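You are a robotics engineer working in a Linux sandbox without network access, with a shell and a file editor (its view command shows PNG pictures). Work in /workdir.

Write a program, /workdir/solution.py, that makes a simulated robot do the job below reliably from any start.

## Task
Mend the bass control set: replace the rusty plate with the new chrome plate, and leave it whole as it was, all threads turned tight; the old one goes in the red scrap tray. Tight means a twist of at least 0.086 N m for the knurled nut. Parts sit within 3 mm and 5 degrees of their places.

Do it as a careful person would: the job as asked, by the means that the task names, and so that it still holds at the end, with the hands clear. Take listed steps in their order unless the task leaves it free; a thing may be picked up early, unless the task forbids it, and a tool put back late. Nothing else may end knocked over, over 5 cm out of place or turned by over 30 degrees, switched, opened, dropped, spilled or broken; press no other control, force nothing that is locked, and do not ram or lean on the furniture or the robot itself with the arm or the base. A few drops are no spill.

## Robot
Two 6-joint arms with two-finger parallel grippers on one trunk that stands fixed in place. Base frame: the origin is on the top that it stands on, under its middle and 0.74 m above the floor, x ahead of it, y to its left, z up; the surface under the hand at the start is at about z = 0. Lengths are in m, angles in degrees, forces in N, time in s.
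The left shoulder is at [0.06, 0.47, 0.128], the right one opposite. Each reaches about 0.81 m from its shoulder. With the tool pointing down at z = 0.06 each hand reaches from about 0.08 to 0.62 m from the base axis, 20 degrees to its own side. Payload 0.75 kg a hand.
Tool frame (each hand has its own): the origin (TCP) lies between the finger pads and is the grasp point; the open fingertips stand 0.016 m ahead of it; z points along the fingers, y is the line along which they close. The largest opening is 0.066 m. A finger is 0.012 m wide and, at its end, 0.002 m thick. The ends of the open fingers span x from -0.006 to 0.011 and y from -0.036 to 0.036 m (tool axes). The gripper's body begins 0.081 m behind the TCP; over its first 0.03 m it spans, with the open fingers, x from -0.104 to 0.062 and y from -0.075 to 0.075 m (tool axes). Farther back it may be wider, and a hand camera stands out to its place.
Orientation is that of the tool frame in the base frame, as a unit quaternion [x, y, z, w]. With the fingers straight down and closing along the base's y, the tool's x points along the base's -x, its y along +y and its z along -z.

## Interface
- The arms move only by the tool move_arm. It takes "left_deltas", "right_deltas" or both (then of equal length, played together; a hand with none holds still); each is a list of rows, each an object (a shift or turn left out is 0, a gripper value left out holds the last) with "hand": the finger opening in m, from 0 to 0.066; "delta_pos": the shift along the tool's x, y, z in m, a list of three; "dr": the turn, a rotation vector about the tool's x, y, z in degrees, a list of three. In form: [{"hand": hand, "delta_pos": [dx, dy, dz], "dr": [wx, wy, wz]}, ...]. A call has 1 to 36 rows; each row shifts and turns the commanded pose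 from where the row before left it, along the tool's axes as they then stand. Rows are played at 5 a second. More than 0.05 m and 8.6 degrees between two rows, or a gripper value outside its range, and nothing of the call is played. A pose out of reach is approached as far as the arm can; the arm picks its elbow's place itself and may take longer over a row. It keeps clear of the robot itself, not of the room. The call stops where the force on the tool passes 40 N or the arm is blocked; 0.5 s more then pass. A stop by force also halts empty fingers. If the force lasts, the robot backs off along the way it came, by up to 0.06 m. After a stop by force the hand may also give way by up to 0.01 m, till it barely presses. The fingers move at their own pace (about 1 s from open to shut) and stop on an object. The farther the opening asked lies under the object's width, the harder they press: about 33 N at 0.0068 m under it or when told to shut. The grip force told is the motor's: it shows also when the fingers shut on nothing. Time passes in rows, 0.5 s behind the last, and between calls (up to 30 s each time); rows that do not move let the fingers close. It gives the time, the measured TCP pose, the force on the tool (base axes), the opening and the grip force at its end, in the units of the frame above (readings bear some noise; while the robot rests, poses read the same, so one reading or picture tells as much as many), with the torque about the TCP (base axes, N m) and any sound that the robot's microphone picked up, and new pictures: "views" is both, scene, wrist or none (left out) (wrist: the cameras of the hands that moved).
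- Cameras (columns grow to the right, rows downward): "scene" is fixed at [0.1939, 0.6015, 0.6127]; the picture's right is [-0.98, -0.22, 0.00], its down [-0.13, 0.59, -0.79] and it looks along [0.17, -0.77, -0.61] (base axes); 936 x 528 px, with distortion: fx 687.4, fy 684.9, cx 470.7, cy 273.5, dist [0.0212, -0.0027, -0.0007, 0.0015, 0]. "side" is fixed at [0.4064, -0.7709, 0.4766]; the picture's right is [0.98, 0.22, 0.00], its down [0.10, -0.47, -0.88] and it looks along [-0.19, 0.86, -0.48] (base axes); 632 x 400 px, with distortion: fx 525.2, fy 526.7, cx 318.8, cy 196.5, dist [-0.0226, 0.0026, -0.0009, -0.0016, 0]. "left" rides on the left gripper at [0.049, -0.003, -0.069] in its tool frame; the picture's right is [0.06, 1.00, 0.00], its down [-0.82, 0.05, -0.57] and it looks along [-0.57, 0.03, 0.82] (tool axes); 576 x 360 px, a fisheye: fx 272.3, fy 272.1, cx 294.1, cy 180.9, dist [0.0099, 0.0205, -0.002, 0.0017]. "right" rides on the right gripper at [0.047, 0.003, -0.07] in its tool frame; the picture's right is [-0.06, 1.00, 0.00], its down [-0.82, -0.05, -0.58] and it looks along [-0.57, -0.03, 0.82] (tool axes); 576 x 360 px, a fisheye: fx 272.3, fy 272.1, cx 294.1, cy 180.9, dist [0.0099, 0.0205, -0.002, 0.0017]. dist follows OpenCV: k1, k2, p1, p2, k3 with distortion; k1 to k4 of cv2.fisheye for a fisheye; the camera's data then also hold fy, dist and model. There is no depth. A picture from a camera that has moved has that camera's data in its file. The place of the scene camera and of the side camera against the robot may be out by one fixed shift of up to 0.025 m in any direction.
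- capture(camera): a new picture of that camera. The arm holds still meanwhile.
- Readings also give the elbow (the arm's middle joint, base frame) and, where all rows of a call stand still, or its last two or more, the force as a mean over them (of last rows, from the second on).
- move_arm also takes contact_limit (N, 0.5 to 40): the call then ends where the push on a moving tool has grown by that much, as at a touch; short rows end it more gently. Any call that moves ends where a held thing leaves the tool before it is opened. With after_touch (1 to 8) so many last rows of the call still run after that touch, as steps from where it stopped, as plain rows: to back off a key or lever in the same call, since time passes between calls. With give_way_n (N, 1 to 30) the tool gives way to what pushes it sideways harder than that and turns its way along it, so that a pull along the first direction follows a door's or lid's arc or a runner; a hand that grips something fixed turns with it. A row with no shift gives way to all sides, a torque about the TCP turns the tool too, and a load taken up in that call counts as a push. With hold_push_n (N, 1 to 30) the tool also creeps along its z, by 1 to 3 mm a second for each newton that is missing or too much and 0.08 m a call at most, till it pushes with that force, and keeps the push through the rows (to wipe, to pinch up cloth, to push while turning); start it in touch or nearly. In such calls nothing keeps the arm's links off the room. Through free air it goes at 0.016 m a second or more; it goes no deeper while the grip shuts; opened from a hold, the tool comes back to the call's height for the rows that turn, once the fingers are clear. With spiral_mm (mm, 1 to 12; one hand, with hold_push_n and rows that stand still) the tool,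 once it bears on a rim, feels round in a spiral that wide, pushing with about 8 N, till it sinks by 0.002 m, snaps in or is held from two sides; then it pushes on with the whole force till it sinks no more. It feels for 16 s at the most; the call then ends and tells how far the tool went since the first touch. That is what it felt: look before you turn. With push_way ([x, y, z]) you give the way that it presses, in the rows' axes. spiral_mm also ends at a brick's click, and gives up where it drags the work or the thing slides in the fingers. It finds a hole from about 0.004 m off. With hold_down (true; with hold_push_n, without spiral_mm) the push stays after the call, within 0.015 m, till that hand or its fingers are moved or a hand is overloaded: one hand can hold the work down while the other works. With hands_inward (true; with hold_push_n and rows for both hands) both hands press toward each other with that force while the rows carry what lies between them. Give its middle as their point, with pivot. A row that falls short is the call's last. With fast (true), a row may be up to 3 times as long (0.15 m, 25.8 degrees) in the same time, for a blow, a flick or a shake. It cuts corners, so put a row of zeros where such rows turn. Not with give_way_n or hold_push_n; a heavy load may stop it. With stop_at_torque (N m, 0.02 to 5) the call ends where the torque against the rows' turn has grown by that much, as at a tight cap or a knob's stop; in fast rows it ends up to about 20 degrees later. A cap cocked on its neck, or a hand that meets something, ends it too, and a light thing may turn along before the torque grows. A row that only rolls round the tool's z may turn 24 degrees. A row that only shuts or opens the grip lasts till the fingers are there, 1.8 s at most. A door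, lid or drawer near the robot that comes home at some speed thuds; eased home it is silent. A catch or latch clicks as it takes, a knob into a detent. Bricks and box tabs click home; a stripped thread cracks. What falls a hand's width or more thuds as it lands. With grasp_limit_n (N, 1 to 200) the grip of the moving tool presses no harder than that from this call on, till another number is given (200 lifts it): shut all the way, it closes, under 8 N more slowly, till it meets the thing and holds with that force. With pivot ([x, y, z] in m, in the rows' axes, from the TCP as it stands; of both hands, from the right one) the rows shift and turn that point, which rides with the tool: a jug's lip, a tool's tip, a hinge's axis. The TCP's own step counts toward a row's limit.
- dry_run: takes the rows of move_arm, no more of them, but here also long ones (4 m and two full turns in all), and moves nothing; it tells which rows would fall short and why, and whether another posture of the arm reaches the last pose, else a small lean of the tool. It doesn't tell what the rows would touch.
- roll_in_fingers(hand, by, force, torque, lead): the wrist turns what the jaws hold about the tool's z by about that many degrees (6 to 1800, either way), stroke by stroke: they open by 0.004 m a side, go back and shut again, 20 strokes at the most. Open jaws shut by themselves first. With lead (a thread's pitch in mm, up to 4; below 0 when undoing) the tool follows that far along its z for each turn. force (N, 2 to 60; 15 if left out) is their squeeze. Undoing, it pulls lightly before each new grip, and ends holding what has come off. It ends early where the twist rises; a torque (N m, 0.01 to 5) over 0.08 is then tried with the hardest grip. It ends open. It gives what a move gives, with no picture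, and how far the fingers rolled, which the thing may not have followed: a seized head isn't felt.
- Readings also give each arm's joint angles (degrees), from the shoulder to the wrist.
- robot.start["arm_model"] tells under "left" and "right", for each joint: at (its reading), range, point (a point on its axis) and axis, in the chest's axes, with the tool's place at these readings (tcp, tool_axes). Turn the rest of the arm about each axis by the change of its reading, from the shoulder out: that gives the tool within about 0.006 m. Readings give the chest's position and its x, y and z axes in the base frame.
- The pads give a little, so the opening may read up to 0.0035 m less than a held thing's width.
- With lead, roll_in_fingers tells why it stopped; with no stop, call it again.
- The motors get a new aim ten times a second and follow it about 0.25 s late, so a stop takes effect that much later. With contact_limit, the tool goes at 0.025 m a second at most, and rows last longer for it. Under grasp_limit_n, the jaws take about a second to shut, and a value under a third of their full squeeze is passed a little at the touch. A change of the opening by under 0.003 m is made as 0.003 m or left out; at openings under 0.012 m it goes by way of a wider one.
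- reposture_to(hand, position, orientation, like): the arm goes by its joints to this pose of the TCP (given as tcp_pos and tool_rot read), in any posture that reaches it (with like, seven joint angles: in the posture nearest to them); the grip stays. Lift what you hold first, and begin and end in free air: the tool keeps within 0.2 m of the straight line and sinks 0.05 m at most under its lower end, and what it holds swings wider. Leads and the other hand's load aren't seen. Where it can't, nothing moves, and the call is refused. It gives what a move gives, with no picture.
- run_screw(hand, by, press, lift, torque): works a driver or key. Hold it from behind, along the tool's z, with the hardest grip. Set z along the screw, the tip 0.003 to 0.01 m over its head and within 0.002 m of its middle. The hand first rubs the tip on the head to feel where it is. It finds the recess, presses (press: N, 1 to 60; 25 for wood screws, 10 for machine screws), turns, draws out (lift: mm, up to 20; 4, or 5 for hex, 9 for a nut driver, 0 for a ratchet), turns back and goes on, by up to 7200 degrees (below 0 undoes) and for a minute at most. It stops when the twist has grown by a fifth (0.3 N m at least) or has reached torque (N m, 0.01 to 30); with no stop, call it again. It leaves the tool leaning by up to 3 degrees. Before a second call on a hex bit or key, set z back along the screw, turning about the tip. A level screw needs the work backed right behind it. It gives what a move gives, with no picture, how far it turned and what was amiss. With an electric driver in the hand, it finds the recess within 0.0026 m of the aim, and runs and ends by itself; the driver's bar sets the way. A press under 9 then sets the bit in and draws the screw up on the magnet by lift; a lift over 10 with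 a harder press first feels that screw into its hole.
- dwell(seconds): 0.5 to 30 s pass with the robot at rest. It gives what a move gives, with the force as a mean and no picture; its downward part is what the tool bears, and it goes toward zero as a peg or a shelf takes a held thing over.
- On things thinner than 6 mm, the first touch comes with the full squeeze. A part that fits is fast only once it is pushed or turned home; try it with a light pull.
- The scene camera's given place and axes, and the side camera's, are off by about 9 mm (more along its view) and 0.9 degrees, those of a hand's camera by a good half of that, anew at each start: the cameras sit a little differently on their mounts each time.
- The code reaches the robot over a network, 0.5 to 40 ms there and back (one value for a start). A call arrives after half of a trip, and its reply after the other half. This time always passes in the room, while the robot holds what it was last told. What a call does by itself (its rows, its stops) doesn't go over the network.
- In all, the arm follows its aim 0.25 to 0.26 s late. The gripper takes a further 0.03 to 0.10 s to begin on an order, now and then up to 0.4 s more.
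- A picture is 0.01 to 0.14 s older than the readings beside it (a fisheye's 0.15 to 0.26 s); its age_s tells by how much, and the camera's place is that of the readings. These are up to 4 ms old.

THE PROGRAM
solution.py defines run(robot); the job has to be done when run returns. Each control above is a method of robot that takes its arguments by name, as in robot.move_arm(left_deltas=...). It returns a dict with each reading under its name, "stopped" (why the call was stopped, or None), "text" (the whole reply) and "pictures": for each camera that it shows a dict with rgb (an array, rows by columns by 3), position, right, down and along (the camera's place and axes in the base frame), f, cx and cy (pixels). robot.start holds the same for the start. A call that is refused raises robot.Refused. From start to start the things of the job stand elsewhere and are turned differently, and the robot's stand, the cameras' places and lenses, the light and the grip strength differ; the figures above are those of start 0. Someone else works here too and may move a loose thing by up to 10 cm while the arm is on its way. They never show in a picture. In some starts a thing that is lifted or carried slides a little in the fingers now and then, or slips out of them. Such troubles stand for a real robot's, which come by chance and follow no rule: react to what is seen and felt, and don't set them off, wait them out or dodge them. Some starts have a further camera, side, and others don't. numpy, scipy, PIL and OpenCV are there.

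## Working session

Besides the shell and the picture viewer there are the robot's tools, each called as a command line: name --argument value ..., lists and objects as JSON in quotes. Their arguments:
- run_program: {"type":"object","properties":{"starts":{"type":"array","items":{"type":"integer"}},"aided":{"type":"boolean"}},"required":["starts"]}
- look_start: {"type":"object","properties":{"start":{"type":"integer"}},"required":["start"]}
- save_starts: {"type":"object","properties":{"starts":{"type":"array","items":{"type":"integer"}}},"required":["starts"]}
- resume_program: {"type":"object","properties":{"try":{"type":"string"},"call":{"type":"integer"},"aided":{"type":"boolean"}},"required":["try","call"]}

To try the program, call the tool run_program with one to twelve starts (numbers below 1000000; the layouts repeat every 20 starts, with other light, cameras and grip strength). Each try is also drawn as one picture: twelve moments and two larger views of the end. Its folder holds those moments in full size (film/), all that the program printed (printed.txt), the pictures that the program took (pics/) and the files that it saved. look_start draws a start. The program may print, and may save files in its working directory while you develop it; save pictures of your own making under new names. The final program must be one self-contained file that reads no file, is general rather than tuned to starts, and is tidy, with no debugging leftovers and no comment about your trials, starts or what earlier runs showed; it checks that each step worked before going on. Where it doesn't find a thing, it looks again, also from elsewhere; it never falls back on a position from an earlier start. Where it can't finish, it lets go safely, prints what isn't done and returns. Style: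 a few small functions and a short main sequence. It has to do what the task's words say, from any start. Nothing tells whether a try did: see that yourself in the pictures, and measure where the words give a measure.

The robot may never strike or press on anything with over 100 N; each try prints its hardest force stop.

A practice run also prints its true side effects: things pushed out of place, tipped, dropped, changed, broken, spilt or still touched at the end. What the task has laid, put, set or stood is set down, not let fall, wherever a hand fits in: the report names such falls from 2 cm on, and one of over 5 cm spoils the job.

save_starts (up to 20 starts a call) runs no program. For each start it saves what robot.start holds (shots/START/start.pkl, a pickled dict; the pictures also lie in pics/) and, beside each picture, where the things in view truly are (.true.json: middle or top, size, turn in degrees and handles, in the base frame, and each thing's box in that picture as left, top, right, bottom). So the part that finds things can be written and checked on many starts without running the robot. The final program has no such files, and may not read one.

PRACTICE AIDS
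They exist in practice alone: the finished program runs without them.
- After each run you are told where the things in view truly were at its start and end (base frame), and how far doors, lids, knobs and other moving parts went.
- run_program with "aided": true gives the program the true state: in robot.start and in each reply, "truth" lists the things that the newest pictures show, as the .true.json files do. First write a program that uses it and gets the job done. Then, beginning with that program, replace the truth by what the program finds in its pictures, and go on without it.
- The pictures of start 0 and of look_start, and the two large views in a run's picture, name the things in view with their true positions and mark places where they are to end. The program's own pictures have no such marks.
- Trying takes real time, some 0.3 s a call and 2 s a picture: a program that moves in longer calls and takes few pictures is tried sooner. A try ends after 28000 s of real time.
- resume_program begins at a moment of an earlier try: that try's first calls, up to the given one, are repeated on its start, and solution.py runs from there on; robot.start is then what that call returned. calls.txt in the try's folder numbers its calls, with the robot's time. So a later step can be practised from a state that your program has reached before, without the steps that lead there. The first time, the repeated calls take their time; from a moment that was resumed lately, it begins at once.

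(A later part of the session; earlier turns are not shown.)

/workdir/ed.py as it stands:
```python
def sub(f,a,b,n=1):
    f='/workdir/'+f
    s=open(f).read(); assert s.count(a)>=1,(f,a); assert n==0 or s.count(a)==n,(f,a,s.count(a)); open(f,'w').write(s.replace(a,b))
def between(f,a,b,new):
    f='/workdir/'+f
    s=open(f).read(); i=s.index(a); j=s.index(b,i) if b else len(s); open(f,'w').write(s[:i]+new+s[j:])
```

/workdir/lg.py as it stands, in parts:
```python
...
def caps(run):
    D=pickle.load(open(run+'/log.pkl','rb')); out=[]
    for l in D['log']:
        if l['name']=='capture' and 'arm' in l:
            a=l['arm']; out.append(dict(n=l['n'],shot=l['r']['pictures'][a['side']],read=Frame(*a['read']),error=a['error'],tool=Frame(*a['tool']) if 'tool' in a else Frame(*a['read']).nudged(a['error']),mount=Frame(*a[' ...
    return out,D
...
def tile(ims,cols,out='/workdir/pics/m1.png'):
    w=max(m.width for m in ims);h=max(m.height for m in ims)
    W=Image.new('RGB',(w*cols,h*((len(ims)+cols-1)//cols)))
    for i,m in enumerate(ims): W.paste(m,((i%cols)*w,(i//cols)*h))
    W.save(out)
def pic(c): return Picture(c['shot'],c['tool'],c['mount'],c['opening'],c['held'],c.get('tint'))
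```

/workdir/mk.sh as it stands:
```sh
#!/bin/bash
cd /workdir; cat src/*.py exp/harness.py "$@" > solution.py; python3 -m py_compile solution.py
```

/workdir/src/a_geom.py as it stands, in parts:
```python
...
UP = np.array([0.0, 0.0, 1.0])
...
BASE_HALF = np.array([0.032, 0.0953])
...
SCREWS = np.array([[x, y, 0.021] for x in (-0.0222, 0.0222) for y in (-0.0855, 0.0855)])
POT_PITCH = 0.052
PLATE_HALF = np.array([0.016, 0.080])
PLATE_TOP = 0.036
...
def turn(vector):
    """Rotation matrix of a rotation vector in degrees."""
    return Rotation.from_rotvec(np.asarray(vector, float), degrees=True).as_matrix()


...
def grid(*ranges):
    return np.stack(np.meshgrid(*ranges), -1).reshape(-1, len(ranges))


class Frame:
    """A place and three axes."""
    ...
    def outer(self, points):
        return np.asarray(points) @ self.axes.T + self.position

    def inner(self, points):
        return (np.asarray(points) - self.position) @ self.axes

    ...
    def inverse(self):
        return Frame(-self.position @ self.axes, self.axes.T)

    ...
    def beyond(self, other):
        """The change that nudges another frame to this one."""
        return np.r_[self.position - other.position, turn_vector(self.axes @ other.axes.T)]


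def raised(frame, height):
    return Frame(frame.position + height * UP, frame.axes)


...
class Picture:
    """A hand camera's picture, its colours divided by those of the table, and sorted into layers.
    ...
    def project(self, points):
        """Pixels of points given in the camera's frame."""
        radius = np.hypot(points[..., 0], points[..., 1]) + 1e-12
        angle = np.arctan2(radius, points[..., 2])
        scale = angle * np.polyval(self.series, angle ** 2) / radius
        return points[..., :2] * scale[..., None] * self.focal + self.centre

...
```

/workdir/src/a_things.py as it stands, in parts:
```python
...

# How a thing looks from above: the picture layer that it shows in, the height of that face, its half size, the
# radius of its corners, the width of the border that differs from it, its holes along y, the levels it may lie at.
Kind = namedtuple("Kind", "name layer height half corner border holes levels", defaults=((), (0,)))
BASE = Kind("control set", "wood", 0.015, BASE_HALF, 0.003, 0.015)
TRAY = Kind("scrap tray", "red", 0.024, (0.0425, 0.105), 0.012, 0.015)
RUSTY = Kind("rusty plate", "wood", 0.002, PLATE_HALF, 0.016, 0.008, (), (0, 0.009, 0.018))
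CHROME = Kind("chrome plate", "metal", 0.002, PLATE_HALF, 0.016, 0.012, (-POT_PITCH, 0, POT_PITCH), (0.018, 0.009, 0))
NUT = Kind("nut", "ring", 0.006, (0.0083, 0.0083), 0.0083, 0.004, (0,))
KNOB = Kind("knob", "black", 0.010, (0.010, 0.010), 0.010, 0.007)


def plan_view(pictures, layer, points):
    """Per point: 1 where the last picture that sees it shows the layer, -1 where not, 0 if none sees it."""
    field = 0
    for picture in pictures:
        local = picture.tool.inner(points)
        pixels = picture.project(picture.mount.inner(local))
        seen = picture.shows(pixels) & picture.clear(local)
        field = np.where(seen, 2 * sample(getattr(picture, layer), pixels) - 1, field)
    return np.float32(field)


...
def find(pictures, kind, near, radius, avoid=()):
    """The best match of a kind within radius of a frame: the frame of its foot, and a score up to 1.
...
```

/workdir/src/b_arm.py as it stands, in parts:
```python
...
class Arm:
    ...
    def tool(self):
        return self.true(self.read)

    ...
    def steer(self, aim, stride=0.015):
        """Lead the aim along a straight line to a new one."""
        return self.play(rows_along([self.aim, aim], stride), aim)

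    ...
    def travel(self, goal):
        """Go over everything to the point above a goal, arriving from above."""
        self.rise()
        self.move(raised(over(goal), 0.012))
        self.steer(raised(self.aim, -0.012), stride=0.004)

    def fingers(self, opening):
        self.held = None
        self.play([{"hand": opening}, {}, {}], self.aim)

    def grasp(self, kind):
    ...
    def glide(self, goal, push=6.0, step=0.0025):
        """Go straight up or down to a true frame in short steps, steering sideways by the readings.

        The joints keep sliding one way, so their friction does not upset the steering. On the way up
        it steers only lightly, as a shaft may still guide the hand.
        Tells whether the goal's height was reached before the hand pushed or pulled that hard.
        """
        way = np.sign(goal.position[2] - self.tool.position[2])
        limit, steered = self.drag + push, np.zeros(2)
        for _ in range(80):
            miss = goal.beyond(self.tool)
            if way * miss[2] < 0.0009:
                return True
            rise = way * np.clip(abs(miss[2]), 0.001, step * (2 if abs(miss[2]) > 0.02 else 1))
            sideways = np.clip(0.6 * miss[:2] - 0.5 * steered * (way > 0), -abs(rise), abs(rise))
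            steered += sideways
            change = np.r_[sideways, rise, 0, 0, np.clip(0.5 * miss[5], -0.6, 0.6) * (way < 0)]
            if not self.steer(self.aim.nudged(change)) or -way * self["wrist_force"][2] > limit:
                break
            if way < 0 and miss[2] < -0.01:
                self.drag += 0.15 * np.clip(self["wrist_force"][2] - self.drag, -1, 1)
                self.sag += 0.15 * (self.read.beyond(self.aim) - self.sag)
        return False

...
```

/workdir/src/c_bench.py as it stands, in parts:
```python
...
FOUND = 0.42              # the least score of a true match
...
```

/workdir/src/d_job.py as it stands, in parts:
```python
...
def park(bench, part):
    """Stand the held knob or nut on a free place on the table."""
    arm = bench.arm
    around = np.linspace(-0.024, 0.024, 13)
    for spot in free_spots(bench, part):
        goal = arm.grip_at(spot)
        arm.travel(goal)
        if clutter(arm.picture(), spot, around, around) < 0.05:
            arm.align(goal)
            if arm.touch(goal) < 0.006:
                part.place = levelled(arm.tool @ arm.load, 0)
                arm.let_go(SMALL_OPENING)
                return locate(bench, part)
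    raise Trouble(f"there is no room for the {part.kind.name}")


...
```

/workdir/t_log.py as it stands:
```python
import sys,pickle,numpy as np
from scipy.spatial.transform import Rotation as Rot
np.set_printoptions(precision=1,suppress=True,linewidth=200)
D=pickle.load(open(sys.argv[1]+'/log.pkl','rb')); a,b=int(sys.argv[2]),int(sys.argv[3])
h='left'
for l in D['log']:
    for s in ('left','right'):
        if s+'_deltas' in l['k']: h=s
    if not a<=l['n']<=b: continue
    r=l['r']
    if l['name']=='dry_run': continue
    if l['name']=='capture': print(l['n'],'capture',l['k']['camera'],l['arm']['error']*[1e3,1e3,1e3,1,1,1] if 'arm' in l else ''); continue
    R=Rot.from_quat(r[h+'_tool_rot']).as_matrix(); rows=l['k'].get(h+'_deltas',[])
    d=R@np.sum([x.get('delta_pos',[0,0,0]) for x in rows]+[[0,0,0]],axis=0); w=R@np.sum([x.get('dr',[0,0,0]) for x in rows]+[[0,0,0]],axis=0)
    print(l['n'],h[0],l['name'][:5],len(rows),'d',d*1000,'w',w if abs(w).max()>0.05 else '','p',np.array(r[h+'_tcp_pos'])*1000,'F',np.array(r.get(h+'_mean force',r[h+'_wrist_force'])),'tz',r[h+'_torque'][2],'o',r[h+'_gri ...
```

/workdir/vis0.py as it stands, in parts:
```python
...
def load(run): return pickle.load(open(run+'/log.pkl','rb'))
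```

View /workdir/pics/m1.png

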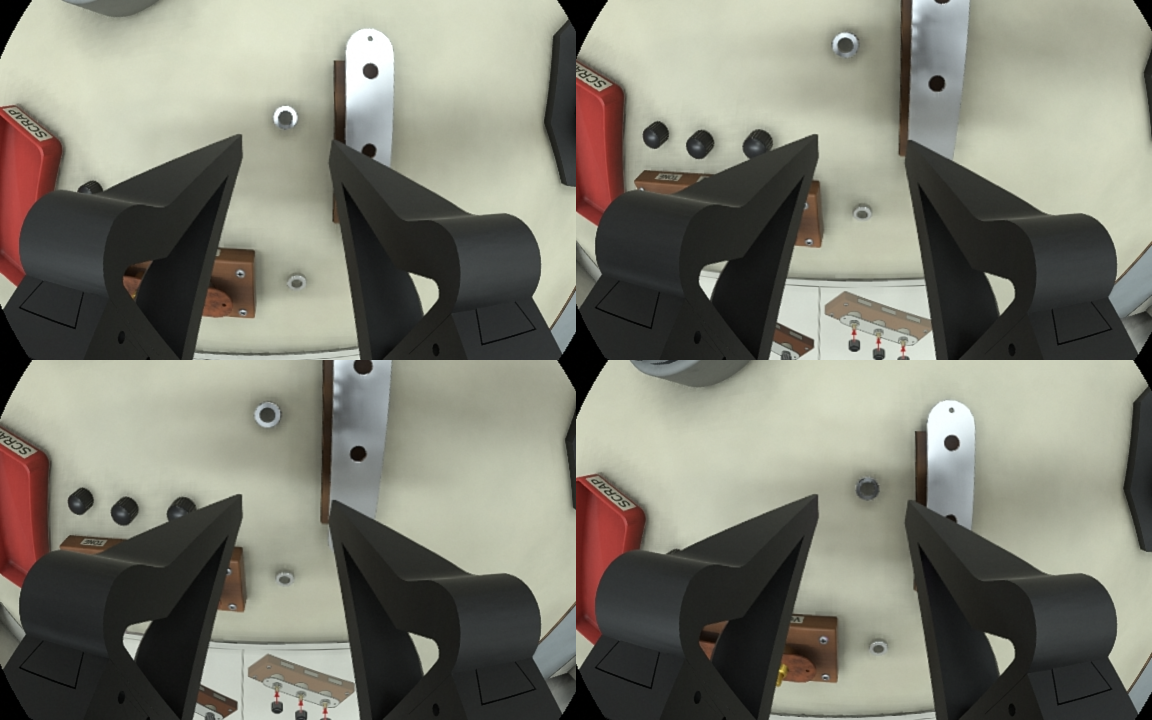

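```bash
cd /workdir && python3 - <<'E'
from lg import *
C,D=caps('runs/051_start19')
ims=[]
for c in C:
    if c['n'] in (803,1656,1618):
        p=pic(c); near=Frame([0.124,0.1205,0],np.eye(3)); t,s=find([p],NUT,near,0.03); 
        px=p.project((p.tool@p.mount).inner(t.outer([0,0,0.006]))); x,y=np.int32(px); print(c['n'],s,px)
        for L in (c['shot']['rgb'],np.uint8(np.clip(p.blue*100+100,0,255)),np.uint8(p.ring*255)):
            ims.append(Image.fromarray(L[y-25:y+25,x-25:x+25]).convert('RGB').resize((300,300),Image.NEAREST))
tile(ims,3)
# aim drift
r0=D['start']; aim=Frame(r0['left_tcp_pos'],Rotation.from_quat(r0['left_tool_rot']).as_matrix()); out=[]
for l in D['log']:
    if l['name']=='move_arm' and 'left_deltas' in l['k']:
        for row in l['k']['left_deltas']:
            pv=Frame(l['k'].get('pivot',[0,0,0]),np.eye(3))
            aim=aim@pv@Frame(row.get('delta_pos',[0,0,0]),turn(row.get('dr',[0,0,0])))@pv.inverse()
    if l['name']=='dwell' and 755<l['n']<1630: out.append((l['n'],(np.array(l['r']['left_tcp_pos'])-aim.position)*1e3,np.array(l['r']['left_tcp_pos'])*1e3))
for o in out[:26]+out[26::20]: print(*o)
E
```

```text
803 0.41621011 [284.82 117.56]
1618 0.82640636 [269.29  45.31]
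1656 0.6615609 [290.98 127.76]
766 [ 2.41 -4.58  2.97] [193.5 100.4 103.4]
771 [-0.96 -1.14 -9.74] [273.9 104.9 211.7]
774 [-2.   -1.64 -1.12] [254.5 104.4 198.4]
777 [-0.76 -1.34 -0.34] [231.5 104.7 184. ]
780 [-0.52 -2.44  0.1 ] [204.  103.6 177.5]
786 [-2.26 -1.14 -7.04] [272.6 204.9 214.4]
789 [-1.7  -0.44 -1.32] [254.8 205.6 198.2]
792 [-1.16 -0.44 -1.14] [231.1 205.6 183.2]
795 [-0.52 -1.74 -0.8 ] [204.  204.3 176.6]
802 [ 3.42 -2.79  2.47] [135.6 121.4 102.9]
807 [ 0.34  0.26 -9.64] [275.2 106.3 211.8]
810 [-0.6   0.36 -0.72] [255.9 106.4 198.8]
813 [-0.06 -1.14 -1.34] [232.2 104.9 183. ]
816 [ 0.18 -1.24  0.4 ] [204.7 104.8 177.8]
822 [-0.26  1.06 -6.94] [274.6 207.1 214.5]
825 [-1.5   0.46 -0.72] [255.  206.5 198.8]
828 [-0.46  0.06 -0.44] [231.8 206.1 183.9]
831 [ 1.08 -0.54  0.4 ] [205.6 205.5 177.8]
837 [ 2.64  1.56 -2.84] [277.5   7.6 218.6]
840 [ 0.1  -0.04 -0.12] [256.6   6.  199.4]
843 [ 0.94 -0.74 -0.94] [233.2   5.3 183.4]
846 [ 1.18 -1.14 -0.2 ] [205.7   4.9 177.2]
852 [ 0.14  0.46 -5.24] [275.  306.5 216.2]
855 [-0.1   0.66 -2.12] [256.4 306.7 197.4]
858 [ 1.04  0.36 -1.74] [233.3 306.4 182.6]
861 [ 1.48 -0.24 -1.3 ] [206.  305.8 176.1]
864 [ 4.02 -0.67 -0.73] [200.5 304.3 187.7]
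954 [ 5.04  4.16 -5.54] [279.9  10.2 215.9]
1041 [ 4.94  4.56 -7.04] [279.8 110.6 214.4]
1124 [5.7  6.66 0.58] [262.2 112.7 200.1]
1202 [ 7.64  8.76 -5.14] [282.5 314.8 216.3]
1289 [ 9.94 11.16 -4.14] [284.8 217.2 217.3]
1372 [10.6  10.76  0.58] [267.1 216.8 200.1]
1447 [16.62 11.83 -1.93] [213.1 316.8 186.5]
1537 [15.54 16.06 -1.64] [290.4  22.1 219.8]
1619 [23.41 12.62  1.67] [152.1 136.8 102.1]
```

View /workdir/pics/m1.png

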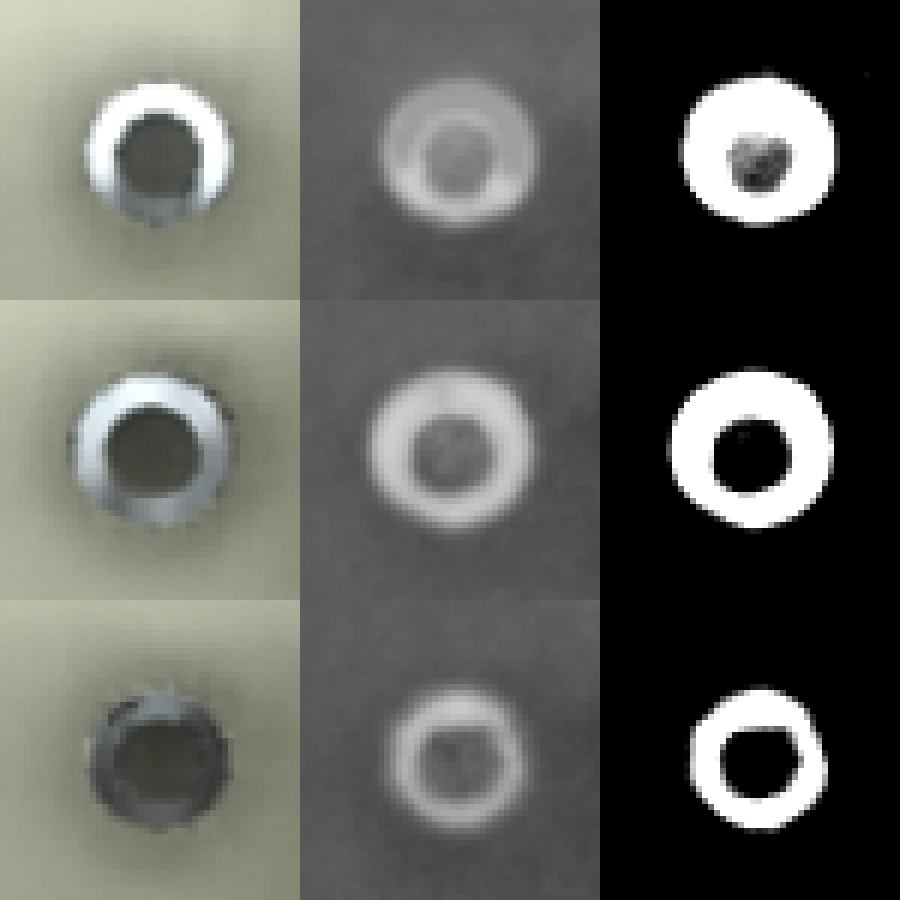

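```bash
cd /workdir && cat > t_ring2.py <<'E'
from lg import *
import re
def variants(p):
    rgb=p.shot['rgb'].astype(np.float32)
    bluer=np.float32(p.blue+0.5-cv2.medianBlur(np.uint8(100*np.clip(p.blue+0.5,0,2)),91)/100)
    out=[p.ring]
    g=np.float32(p.grey)
    for k in (0.35,0.5):
        b=bluer*np.clip(g,0.05,2)**k
        peak=np.maximum(cv2.dilate(cv2.blur(b,(2,2)),np.ones((15,15))),0.5*0.7**k)
        out.append(np.clip(3*b/peak-0.65,0,1))
    glare=cv2.dilate(cv2.erode(g*(p.ring>0.5),np.ones((3,3))),np.ones((21,21)))
    out.append(p.ring*(g>0.38*glare))
    return out
rows=[];fp=[]
for run in sorted(glob.glob('runs/04[7]_start*'))+sorted(glob.glob('runs/051_start*')):
    C,D=caps(run); by={c['n']:c for c in C}
    for l in open(run+'/trace.txt'):
        m=re.match(r' *(\d+) +find nut r(\d+) \[ *(\S+) +(\S+) .* s (\S+)',l)
        if not m: continue
        n,r=int(m.group(1)),int(m.group(2)); s=float(m.group(5))
        if r>140 or (s<0.4 and r<140): continue
        near=Frame([float(m.group(3))/1e3,float(m.group(4))/1e3,0],np.eye(3))
        cs=[c for c in C if c['n']<=n][-(4 if r==140 else 1):]
        if r<140 and s>0.75 and np.random.rand()<0.7: continue
        P=[pic(c) for c in cs]
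        for p,c in zip(P,cs): p.shot=c['shot']
        V=[variants(p) for p in P]; S=[];F=[]
        for k in range(4):
            for p,v in zip(P,V): p.ring=v[k]
            S.append(find(P,NUT,near,0.008)[1])
        rows.append((run[5:],n,r,S))
for r in (8,30,140):
    S=np.array([x[3] for x in rows if x[2]==r]); print(r,len(S)); print(np.percentile(S,[0,2,10,50,90],axis=0).T)
for x in sorted(rows,key=lambda x:min(x[3]))[:22]: print(x[:3],np.array(x[3]))
E
time python3 t_ring2.py
```

```text
8 40
[[0.56 0.57 0.69 0.85 0.9 ]
 [0.47 0.53 0.63 0.84 0.9 ]
 [0.43 0.48 0.58 0.84 0.89]
 [0.39 0.45 0.61 0.85 0.91]]
30 155
[[0.42 0.54 0.67 0.79 0.88]
 [0.43 0.45 0.64 0.78 0.86]
 [0.39 0.41 0.62 0.77 0.87]
 [0.4  0.48 0.67 0.8  0.88]]
140 52
[[ 0.    0.01  0.02  0.8   0.88]
 [-0.    0.    0.02  0.82  0.9 ]
 [-0.01 -0.    0.01  0.81  0.91]
 [ 0.    0.01  0.02  0.8   0.88]]
('051_start19', 1285, 140) [ 0.01 -0.   -0.01  0.01]
('051_start19', 935, 140) [ 0.  0. -0.  0.]
('051_start19', 1518, 140) [0.01 0.01 0.   0.01]
('051_start19', 818, 140) [0.02 0.01 0.01 0.02]
('051_start19', 1052, 140) [0.01 0.02 0.01 0.01]
('051_start19', 1401, 140) [0.02 0.01 0.01 0.02]
('051_start19', 1168, 140) [0.02 0.02 0.02 0.02]
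('051_start19', 782, 140) [0.06 0.25 0.37 0.07]
('051_start19', 899, 140) [0.17 0.39 0.49 0.17]
('051_start19', 1016, 140) [0.19 0.44 0.55 0.19]
('051_start19', 1482, 140) [0.22 0.45 0.55 0.22]
('051_start19', 1598, 140) [0.24 0.48 0.59 0.24]
('051_start19', 1365, 140) [0.24 0.45 0.55 0.24]
('051_start19', 1249, 140) [0.29 0.51 0.61 0.29]
('051_start19', 1132, 140) [0.32 0.53 0.62 0.32]
('051_start5', 1143, 30) [0.57 0.43 0.39 0.42]
('051_start5', 1155, 30) [0.54 0.44 0.39 0.48]
('051_start5', 1171, 8) [0.58 0.47 0.43 0.39]
('051_start17', 1313, 30) [0.67 0.51 0.43 0.4 ]
('051_start5', 1495, 30) [0.49 0.43 0.4  0.49]
('051_start3', 791, 30) [0.54 0.46 0.41 0.54]
('051_start5', 1352, 30) [0.55 0.45 0.42 0.47]
real	0m32.454s
user	0m31.248s
sys	0m1.096s
```

```bash
cd /workdir && cat > t_fp.py <<'E'
from lg import *
import re
out=[]
for run in sorted(glob.glob('runs/039_start*'))+sorted(glob.glob('runs/047_start*'))+sorted(glob.glob('runs/051_start*')):
    D=pickle.load(open(run+'/log.pkl','rb')); S=D['states']; n=min(S); st=S[n]
    F=lambda v:Frame(v[1],v[2])
    base=F(st['bench']['base']); chrome=F(st['bench']['chrome'][1]['place'])
    along = grid([0], np.linspace(*POT_PITCH * np.array([-1.5, 1.5]), 13), [0])
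    avoid=[*base.outer(SCREWS),*base.outer(along+PLATE_TOP*UP),*chrome.outer(along),*base.outer(grid([0],[-POT_PITCH,0,POT_PITCH],[0.054]))]
    for side in ('left','right'):
        P=[Picture(v[1],F(v[2]),F(v[3]),*v[4:]) for v in st['arms'][side]['views']]
        near=Frame([0.25,0,0],np.eye(3)); r=[find(P,k,near,0.4,avoid) for k in (NUT,KNOB)]
        out.append((run[5:],side,[(round(float(s),2),(t.position[:2]*1e3).round().tolist()) for t,s in r]))
for k in (0,1):
    print(np.percentile([o[2][k][0] for o in out],[10,50,90,100]))
    for o in sorted(out,key=lambda o:-o[2][k][0])[:6]: print(o[:2],o[2][k])
E
time python3 t_fp.py
```

```text
[0.15 0.16 0.23 0.33]
('039_start44', 'left') (0.33, [538.0, -62.0])
('039_start49', 'left') (0.29, [358.0, -373.0])
('039_start45', 'left') (0.26, [236.0, -196.0])
('047_start56', 'right') (0.25, [577.0, -106.0])
('047_start64', 'left') (0.25, [238.0, -37.0])
('039_start53', 'left') (0.24, [310.0, -382.0])
[0.29 0.45 0.61 0.84]
('039_start44', 'right') (0.84, [266.0, 185.0])
('047_start64', 'right') (0.84, [266.0, 186.0])
('051_start0', 'left') (0.66, [596.0, -10.0])
('039_start42', 'left') (0.65, [590.0, -52.0])
('047_start60', 'left') (0.65, [600.0, -148.0])
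('051_start15', 'right') (0.62, [611.0, -22.0])
real	6m1.671s
user	5m47.229s
sys	0m14.149s
```

```bash
cd /workdir && for k in knob nut; do for r in 8 30 140 300; do echo $k $r: $(cat runs/051_start*/trace.txt runs/047_start*/trace.txt | grep "find $k r$r " | awk '$NF>0.1{print $NF}' | sort -n | head -14 | tr '\n' ' '); done; done; grep -n FOUND src/*.py
```

```text
knob 8: 0.63 0.67 0.68 0.75 0.76 0.80 0.80 0.80 0.81 0.81 0.82 0.83 0.83 0.83
knob 30: 0.84 0.85 0.90 0.92 0.93 0.93 0.94 0.94 0.94 0.94 0.94 0.94 0.94 0.95
knob 140: 0.67 0.68 0.79 0.81 0.82 0.82 0.83 0.83 0.83 0.84 0.85 0.85 0.85 0.86
knob 300:
nut 8: 0.56 0.58 0.61 0.67 0.69 0.70 0.71 0.71 0.73 0.73 0.74 0.77 0.78 0.79
nut 30: 0.18 0.41 0.49 0.53 0.54 0.55 0.57 0.58 0.59 0.62 0.63 0.64 0.66 0.66
nut 140: 0.17 0.20 0.22 0.24 0.24 0.29 0.32 0.50 0.55 0.64 0.71 0.73 0.74 0.74
nut 300: 0.11 0.12 0.12 0.13 0.14 0.15 0.15 0.15 0.15 0.15 0.15 0.16 0.55 0.57
src/c_bench.py:5:FOUND = 0.42              # the least score of a true match
src/c_bench.py:106:    return thing if score > FOUND else search(bench.arm, kind, near)
src/c_bench.py:140:        if score > FOUND:
src/c_bench.py:151:        if score < FOUND:
src/d_job.py:103:    if score < FOUND or met < 0.25:
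src/d_job.py:311:    if score < FOUND or plan_view([picture], "red", beside).sum() <= 0:
```

```bash
cd /workdir && python3 - <<'E'
from ed import *
between('src/a_things.py','# How a thing looks','def plan_view','''# How a thing looks from above: the picture layer that it shows in, the height of that face, its half size, the
# radius of its corners, the width of the border that differs from it, the least score of a true match, its holes
# along y and the levels that it may lie at.
Kind = namedtuple("Kind", "name layer height half corner border least holes levels", defaults=(0.42, (), (0,)))
BASE = Kind("control set", "wood", 0.015, BASE_HALF, 0.003, 0.015)
TRAY = Kind("scrap tray", "red", 0.024, (0.0425, 0.105), 0.012, 0.015)
RUSTY = Kind("rusty plate", "wood", 0.002, PLATE_HALF, 0.016, 0.008, levels=(0, 0.009, 0.018))
CHROME = Kind("chrome plate", "metal", 0.002, PLATE_HALF, 0.016, 0.012,
              holes=(-POT_PITCH, 0, POT_PITCH), levels=(0.018, 0.009, 0))
NUT = Kind("nut", "ring", 0.006, (0.0083, 0.0083), 0.0083, 0.004, least=0.33, holes=(0,))
KNOB = Kind("knob", "black", 0.010, (0.010, 0.010), 0.010, 0.007, least=0.48)


''')
sub('src/c_bench.py','FOUND = 0.42              # the least score of a true match\n','')
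sub('src/c_bench.py','FOUND','kind.least',0)
sub('src/d_job.py','score < FOUND or met','score < kind.least or met')
sub('src/d_job.py','score < FOUND or plan','score < RUSTY.least or plan')
sub('src/d_job.py','''spot, around, around) < 0.05''','''spot, around, 1.3 * around) < 0.05''')
sub('src/b_arm.py','''        self.steer(raised(self.aim, -0.012), stride=0.004)
''','''        self.steer(raised(self.aim, -0.012), stride=0.004)
        self.learn_sag(0.3)

    def learn_sag(self, rate):
        self.sag += rate * (self.read.beyond(self.aim) - self.sag)
''')
sub('src/b_arm.py','''                self.sag += 0.15 * (self.read.beyond(self.aim) - self.sag)
''','''                self.learn_sag(0.15)
''')
E
./mk.sh; awk '$1>=1560 && $1<=1760' runs/047_start55/trace.txt | grep -v "fit_base\|correct\|\[dry\]" | cut -c1-150 | tail -42
```

```text
1653     glide False miss [ 0.8 -0.6 10.  -1.3 -0.9  0.1] l tip [367.1   9.6  39. ] F [ 2. -2.  5.] w 25.6
1653     touch 3.0
1663     glide True miss [-0.  -0.4  0.6 -0.9 -0.7  0.2] l tip [366.3   9.9  38.8] F [ 5. -6.  3.] w 25.6
1671     grasp True l tip [366.2  10.1  38.6] F [-6.  8.  1.] w 14.6
1672     roll 270 tz 0.16 j -134 l tip [366.4  10.4  38.2] F [ 3. -3.  0.] w 14.6
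1676     grasp True l tip [366.5  11.6  33.5] F [ 0. -2.  1.] w 14.6
1677     roll 270 tz 0.20 j -134 l tip [364.7  10.4  33.1] F [  7. -12.   1.] w 14.6
1681     grasp True l tip [366.1   9.4  35.4] F [ 6. -9.  0.] w 14.6
1682     roll 270 tz 0.19 j -135 l tip [367.1  10.1  35.1] F [  9. -14.   0.] w 14.6
1686     grasp True l tip [366.3  10.   38.1] F [  8. -12.   0.] w 14.6
1687     roll 270 tz 0.13 j -134 l tip [366.6  10.2  37.7] F [ 10. -15.   1.] w 14.6
1691     grasp True l tip [366.1  10.3  37.6] F [  9. -14.  -0.] w 14.6
1692     roll 270 tz 0.11 j -134 l tip [366.1  10.2  37.2] F [ 12. -18.  -0.] w 14.6
1696     grasp True l tip [366.4  10.8  37.2] F [  8. -12.  -0.] w 14.6
1697     roll 270 tz 0.15 j -135 l tip [365.8  10.1  36.9] F [ 11. -17.   0.] w 14.6
1701     grasp True l tip [366.8  12.   37.5] F [-3.  3. -3.] w 14.6
1702     roll 10 tz 0.20 j 124 l tip [366.8  12.   37.5] F [-3.  1. -2.] w 14.6
1703     roll 10 tz 0.23 j 114 l tip [367.2  11.9  37.4] F [-8.  8. -6.] w 14.6
1704     roll 10 tz 0.19 j 104 l tip [367.6  11.9  37.6] F [-8. 11. -6.] w 14.6
1705     roll 10 tz 0.21 j 94 l tip [367.8  11.3  37.5] F [-8. 11. -6.] w 14.6
1706     roll 10 tz 0.20 j 84 l tip [367.9  11.2  37.6] F [-5.  6. -6.] w 14.6
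1707     roll 10 tz 0.24 j 74 l tip [368.   10.7  37.5] F [-2.  3. -4.] w 14.6
1708     roll 10 tz 0.22 j 64 l tip [368.1  10.5  37.4] F [-2.  2. -4.] w 14.6
1709     roll 10 tz 0.22 j 54 l tip [368.3  10.   37.6] F [-9. 10. -8.] w 14.6
1710     roll 10 tz 0.21 j 44 l tip [368.2   9.7  37.4] F [-9. 10. -8.] w 14.6
1711     roll 10 tz 0.16 j 34 l tip [368.3   9.6  37.6] F [-0. -1. -6.] w 14.6
1712     roll 10 tz 0.18 j 24 l tip [367.7   9.1  37.6] F [-8.  8. -7.] w 14.6
1713     roll 10 tz 0.15 j 14 l tip [365.2  11.   38.2] F [-1.  0. -1.] w 14.6
1714     roll 10 tz 0.16 j 4 l tip [365.1  11.4  38.3] F [ 2. -5. -1.] w 14.6
1715     roll 10 tz 0.29 j -5 l tip [364.5  13.3  39.4] F [ 1. -2.  1.] w 8.6
1716     roll 10 tz 0.30 j -15 l tip [365.3  13.2  40.9] F [ 2. -4. -2.] w 5.6
1720     grasp True l tip [366.5  12.   38. ] F [ 10. -16.  -0.] w 14.6
1721     roll 10 tz 0.17 j 124 l tip [367.6  13.3  37.8] F [ 6. -8.  0.] w 14.4
1722     roll 10 tz 0.17 j 114 l tip [368.5  14.   38.6] F [ 1. -3. -1.] w 13.6
1723     roll 10 tz 0.23 j 104 l tip [369.   13.6  39.9] F [ 4. -6. -1.] w 7.8
1727     grasp False l tip [366.9  12.5  40.5] F [ 2. -2. -0.] w 5.6
1727     !! tighten_nut Trouble('the nut is not between the fingers')
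1727 >> back_off
1744   glide True miss [-0.8  0.2  1.1  0.5  0.3 -0.1] l tip [365.7  12.5  61.8] F [-0.  2. -6.] w 15.6
1745 >> fit_nut nut10.5
1745   >> tighten_nut nut10.5
1746     >> approach
```

```bash
cd /workdir && cat t_touch.py; python3 t_touch.py 047 | cut -c1-200 | tail -20; python3 t_log.py runs/047_start55 1640 1656 | cut -c1-130
```

```text
import sys,glob,re
for run in sorted(glob.glob('runs/%s_*'%sys.argv[1])):
    out={}; step=None
    for l in open(run+'/trace.txt'):
        m=re.search(r'>> (park \w\w\w|pick_up \w\w\w|push_knob|start_nut|undo_nut|tighten_nut|lay_in_tray)',l)
        if m: step=m[1]
        m=re.search(r' touch (\S+)',l)
        if m: out.setdefault(step,[]).append(m[1])
    print(run[-7:],' | '.join(k[:4]+k[-3:]+' '+' '.join(v) for k,v in out.items()))
start54 parkkno -0.1 -0.8 -0.9 | undonut 0.7 -0.1 0.1 | parknut -2.1 0.1 -1.7 | lay_ray -0.4 | picknut -0.3 0.2 -0.4 | starnut 0.8 -0.4 2.3 | tighnut 0.3 -0.6 1.1 | pickkno 0.3 0.4 -0.4 | pushnob 1.0 
start55 parkkno -0.2 0.2 0.0 | undonut 1.3 -0.1 0.4 | parknut -2.4 -1.5 -2.0 | lay_ray 1.6 | picknut -0.4 0.6 0.7 | starnut 0.5 -0.2 -0.7 | tighnut 0.7 0.1 3.0 0.5 | pickkno 0.2 -0.9 -0.3 | pushnob 10
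start56 parkkno -0.7 0.8 -0.5 | undonut 1.3 0.3 0.3 | parknut -2.2 1.0 -2.3 | lay_ray 0.8 | picknut 0.8 1.0 0.1 | starnut 1.6 0.4 0.1 | tighnut 0.8 0.2 0.2 | pickkno 0.2 1.0 0.1 | pushnob 1.1 1.7 2.2
start57 parkkno -1.9 -0.7 -0.5 | undonut 1.0 0.7 0.5 | parknut -0.3 -2.5 -1.7 | lay_ray 1.8 | picknut 0.3 -0.7 0.4 | starnut 3.5 2.3 -0.1 | tighnut 1.7 0.7 0.9 | pickkno -0.3 -0.6 0.6 | pushnob 0.8 0.
start58 parkkno -1.4 -0.1 0.4 | undonut 0.7 0.3 0.6 | parknut -1.9 -1.3 0.3 | lay_ray 1.1 | picknut 0.4 -0.1 0.4 | starnut 0.6 2.8 0.2 | tighnut 0.6 -0.0 0.2 | pickkno 0.3 0.1 0.3 | pushnob 1.1 0.4 1.
start59 parkkno -0.7 0.4 -0.8 | undonut 0.3 0.3 1.7 | parknut -1.1 -2.0 -2.1 | lay_ray 1.5 | picknut 0.0 -0.2 0.9 | starnut 0.5 0.3 -0.2 | tighnut 0.6 0.1 1.4 | pickkno 0.0 -0.0 0.5 | pushnob 1.7 0.7 
start60 parkkno -0.5 -0.5 -1.1 | undonut 0.6 0.0 0.6 | parknut -2.2 -2.1 -1.2 | lay_ray 0.3 | picknut -0.9 0.2 -0.4 | starnut 0.8 -0.5 -0.2 | tighnut 0.5 0.6 1.1 | pickkno 0.3 1.5 -0.1 | pushnob 1.9 0
start61 parkkno -1.6 -0.2 -0.3 | undonut -0.2 -0.5 0.9 | parknut -2.2 -2.1 -1.8 | lay_ray 0.9 | picknut -0.7 -0.2 -0.5 | starnut 2.4 -0.4 0.2 | tighnut -0.3 -0.3 1.0 | pickkno -0.5 -0.2 -0.6 | pushnob
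start62 parkkno -1.5 -0.2 -0.9 | undonut 1.4 0.3 1.1 | parknut -1.4 -2.0 -1.3 | lay_ray 7.6 | picknut 0.6 1.1 0.4 | starnut 1.1 1.1 0.6 | tighnut 1.2 0.7 1.2 | pickkno 0.3 0.1 0.9 | pushnob 0.8 1.7 1.
start63 parkkno -1.3 0.1 -0.8 | undonut 0.3 -0.1 0.1 | parknut -2.4 -1.7 0.1 | lay_ray 2.3 | picknut 0.0 0.3 0.1 0.3 | starnut 3.9 -0.5 2.2 | tighnut 0.3 -0.3 0.1 | pickkno -0.5 0.2 -0.3 | pushnob 1.1
start64 parkkno -1.5 -0.4 -0.1 | undonut 0.7 -0.1 0.5 | parknut -1.6 -1.8 -2.3 | lay_ray -3.4 | picknut 0.9 0.1 0.3 | starnut 1.1 -0.3 0.8 | tighnut 0.9 0.1 1.3 | pickkno 0.0 -0.3 0.3 | pushnob 0.7 0.
start65 parkkno -0.3 -0.5 -0.4 | undonut 1.0 0.1 0.3 | parknut -2.1 -2.0 0.2 | lay_ray 1.2 | picknut 1.2 | starnut 1.3 | tighnut 0.9
1640 l move_ 1 d [-0.2 -0.1 -2.5] w  p [367.   14.   75.3] F [  8.9 -13.6   1.3] tz 0.12 o 0.0256
1641 l move_ 1 d [-0.2 -0.4 -2.5] w  p [367.2  13.6  74.3] F [  8.  -12.9   1.4] tz 0.1 o 0.0256
1642 l move_ 1 d [-0.3 -0.2 -2.5] w  p [367.7  13.3  73.3] F [  6.6 -10.5   1.6] tz 0.14 o 0.0256
1643 l move_ 1 d [-0.7  0.  -2.5] w  p [367.2  13.8  70. ] F [  6.8 -10.7   1.5] tz 0.08 o 0.0256
1644 l move_ 1 d [-0.3 -0.3 -2.5] w  p [367.4  13.5  68.9] F [  7.2 -10.7   0.6] tz 0.07 o 0.0256
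1645 l move_ 1 d [-0.5 -0.1 -2.5] w  p [367.4  13.4  67.3] F [ 6.  -9.9  1.5] tz 0.05 o 0.0256
1646 l move_ 1 d [-0.5 -0.1 -2.5] w  p [367.5  13.4  65.6] F [ 5.8 -9.5  1.2] tz 0.1 o 0.0256
1647 l move_ 1 d [-0.5 -0.1 -2.5] w  p [367.2  13.9  62.3] F [ 6.3 -9.7  1.8] tz 0.07 o 0.0256
1648 l move_ 1 d [-0.3 -0.4 -2.5] w  p [367.6  13.4  62.2] F [ 4.8 -7.2  2.7] tz 0.04 o 0.0256
1649 l move_ 1 d [-0.6 -0.1 -2.5] w  p [367.2  13.9  58.8] F [ 6.7 -7.8  1.7] tz -0.01 o 0.0256
1650 l move_ 1 d [-0.3 -0.4 -1.5] w  p [367.4  13.6  58.5] F [ 5.  -5.9  3.3] tz -0.03 o 0.0256
1651 l move_ 1 d [-0.5 -0.2 -1.5] w [ 0.   0.  -0.1] p [367.1  13.5  58.1] F [ 3.2 -3.8  1.9] tz 0.04 o 0.0256
1652 l move_ 1 d [-0.3 -0.1 -1.5] w [ 0.   0.  -0.1] p [367.1  13.4  58. ] F [ 3.  -2.8  2.3] tz 0.08 o 0.0256
1653 l move_ 1 d [-0.3 -0.1 -1.5] w  p [367.4  12.7  57.5] F [ 2.1 -2.4  4.9] tz 0.07 o 0.0256
1654 l move_ 2 d [ 0.3 -0.8 28.2] w  p [363.7  16.8  68.6] F [-1.7  3.5 -3.9] tz -0.01 o 0.0256
1655 l move_ 1 d [ 1.7 -2.1 -2.5] w  p [365.8  13.7  74.6] F [-6.  11.6 -3.3] tz -0.02 o 0.0256
1656 l move_ 1 d [ 0.5 -0.2 -2.5] w [ 0.  -0.   0.1] p [366.1  13.3  74.8] F [-6.5 10.5 -1.6] tz -0.01 o 0.0256
```

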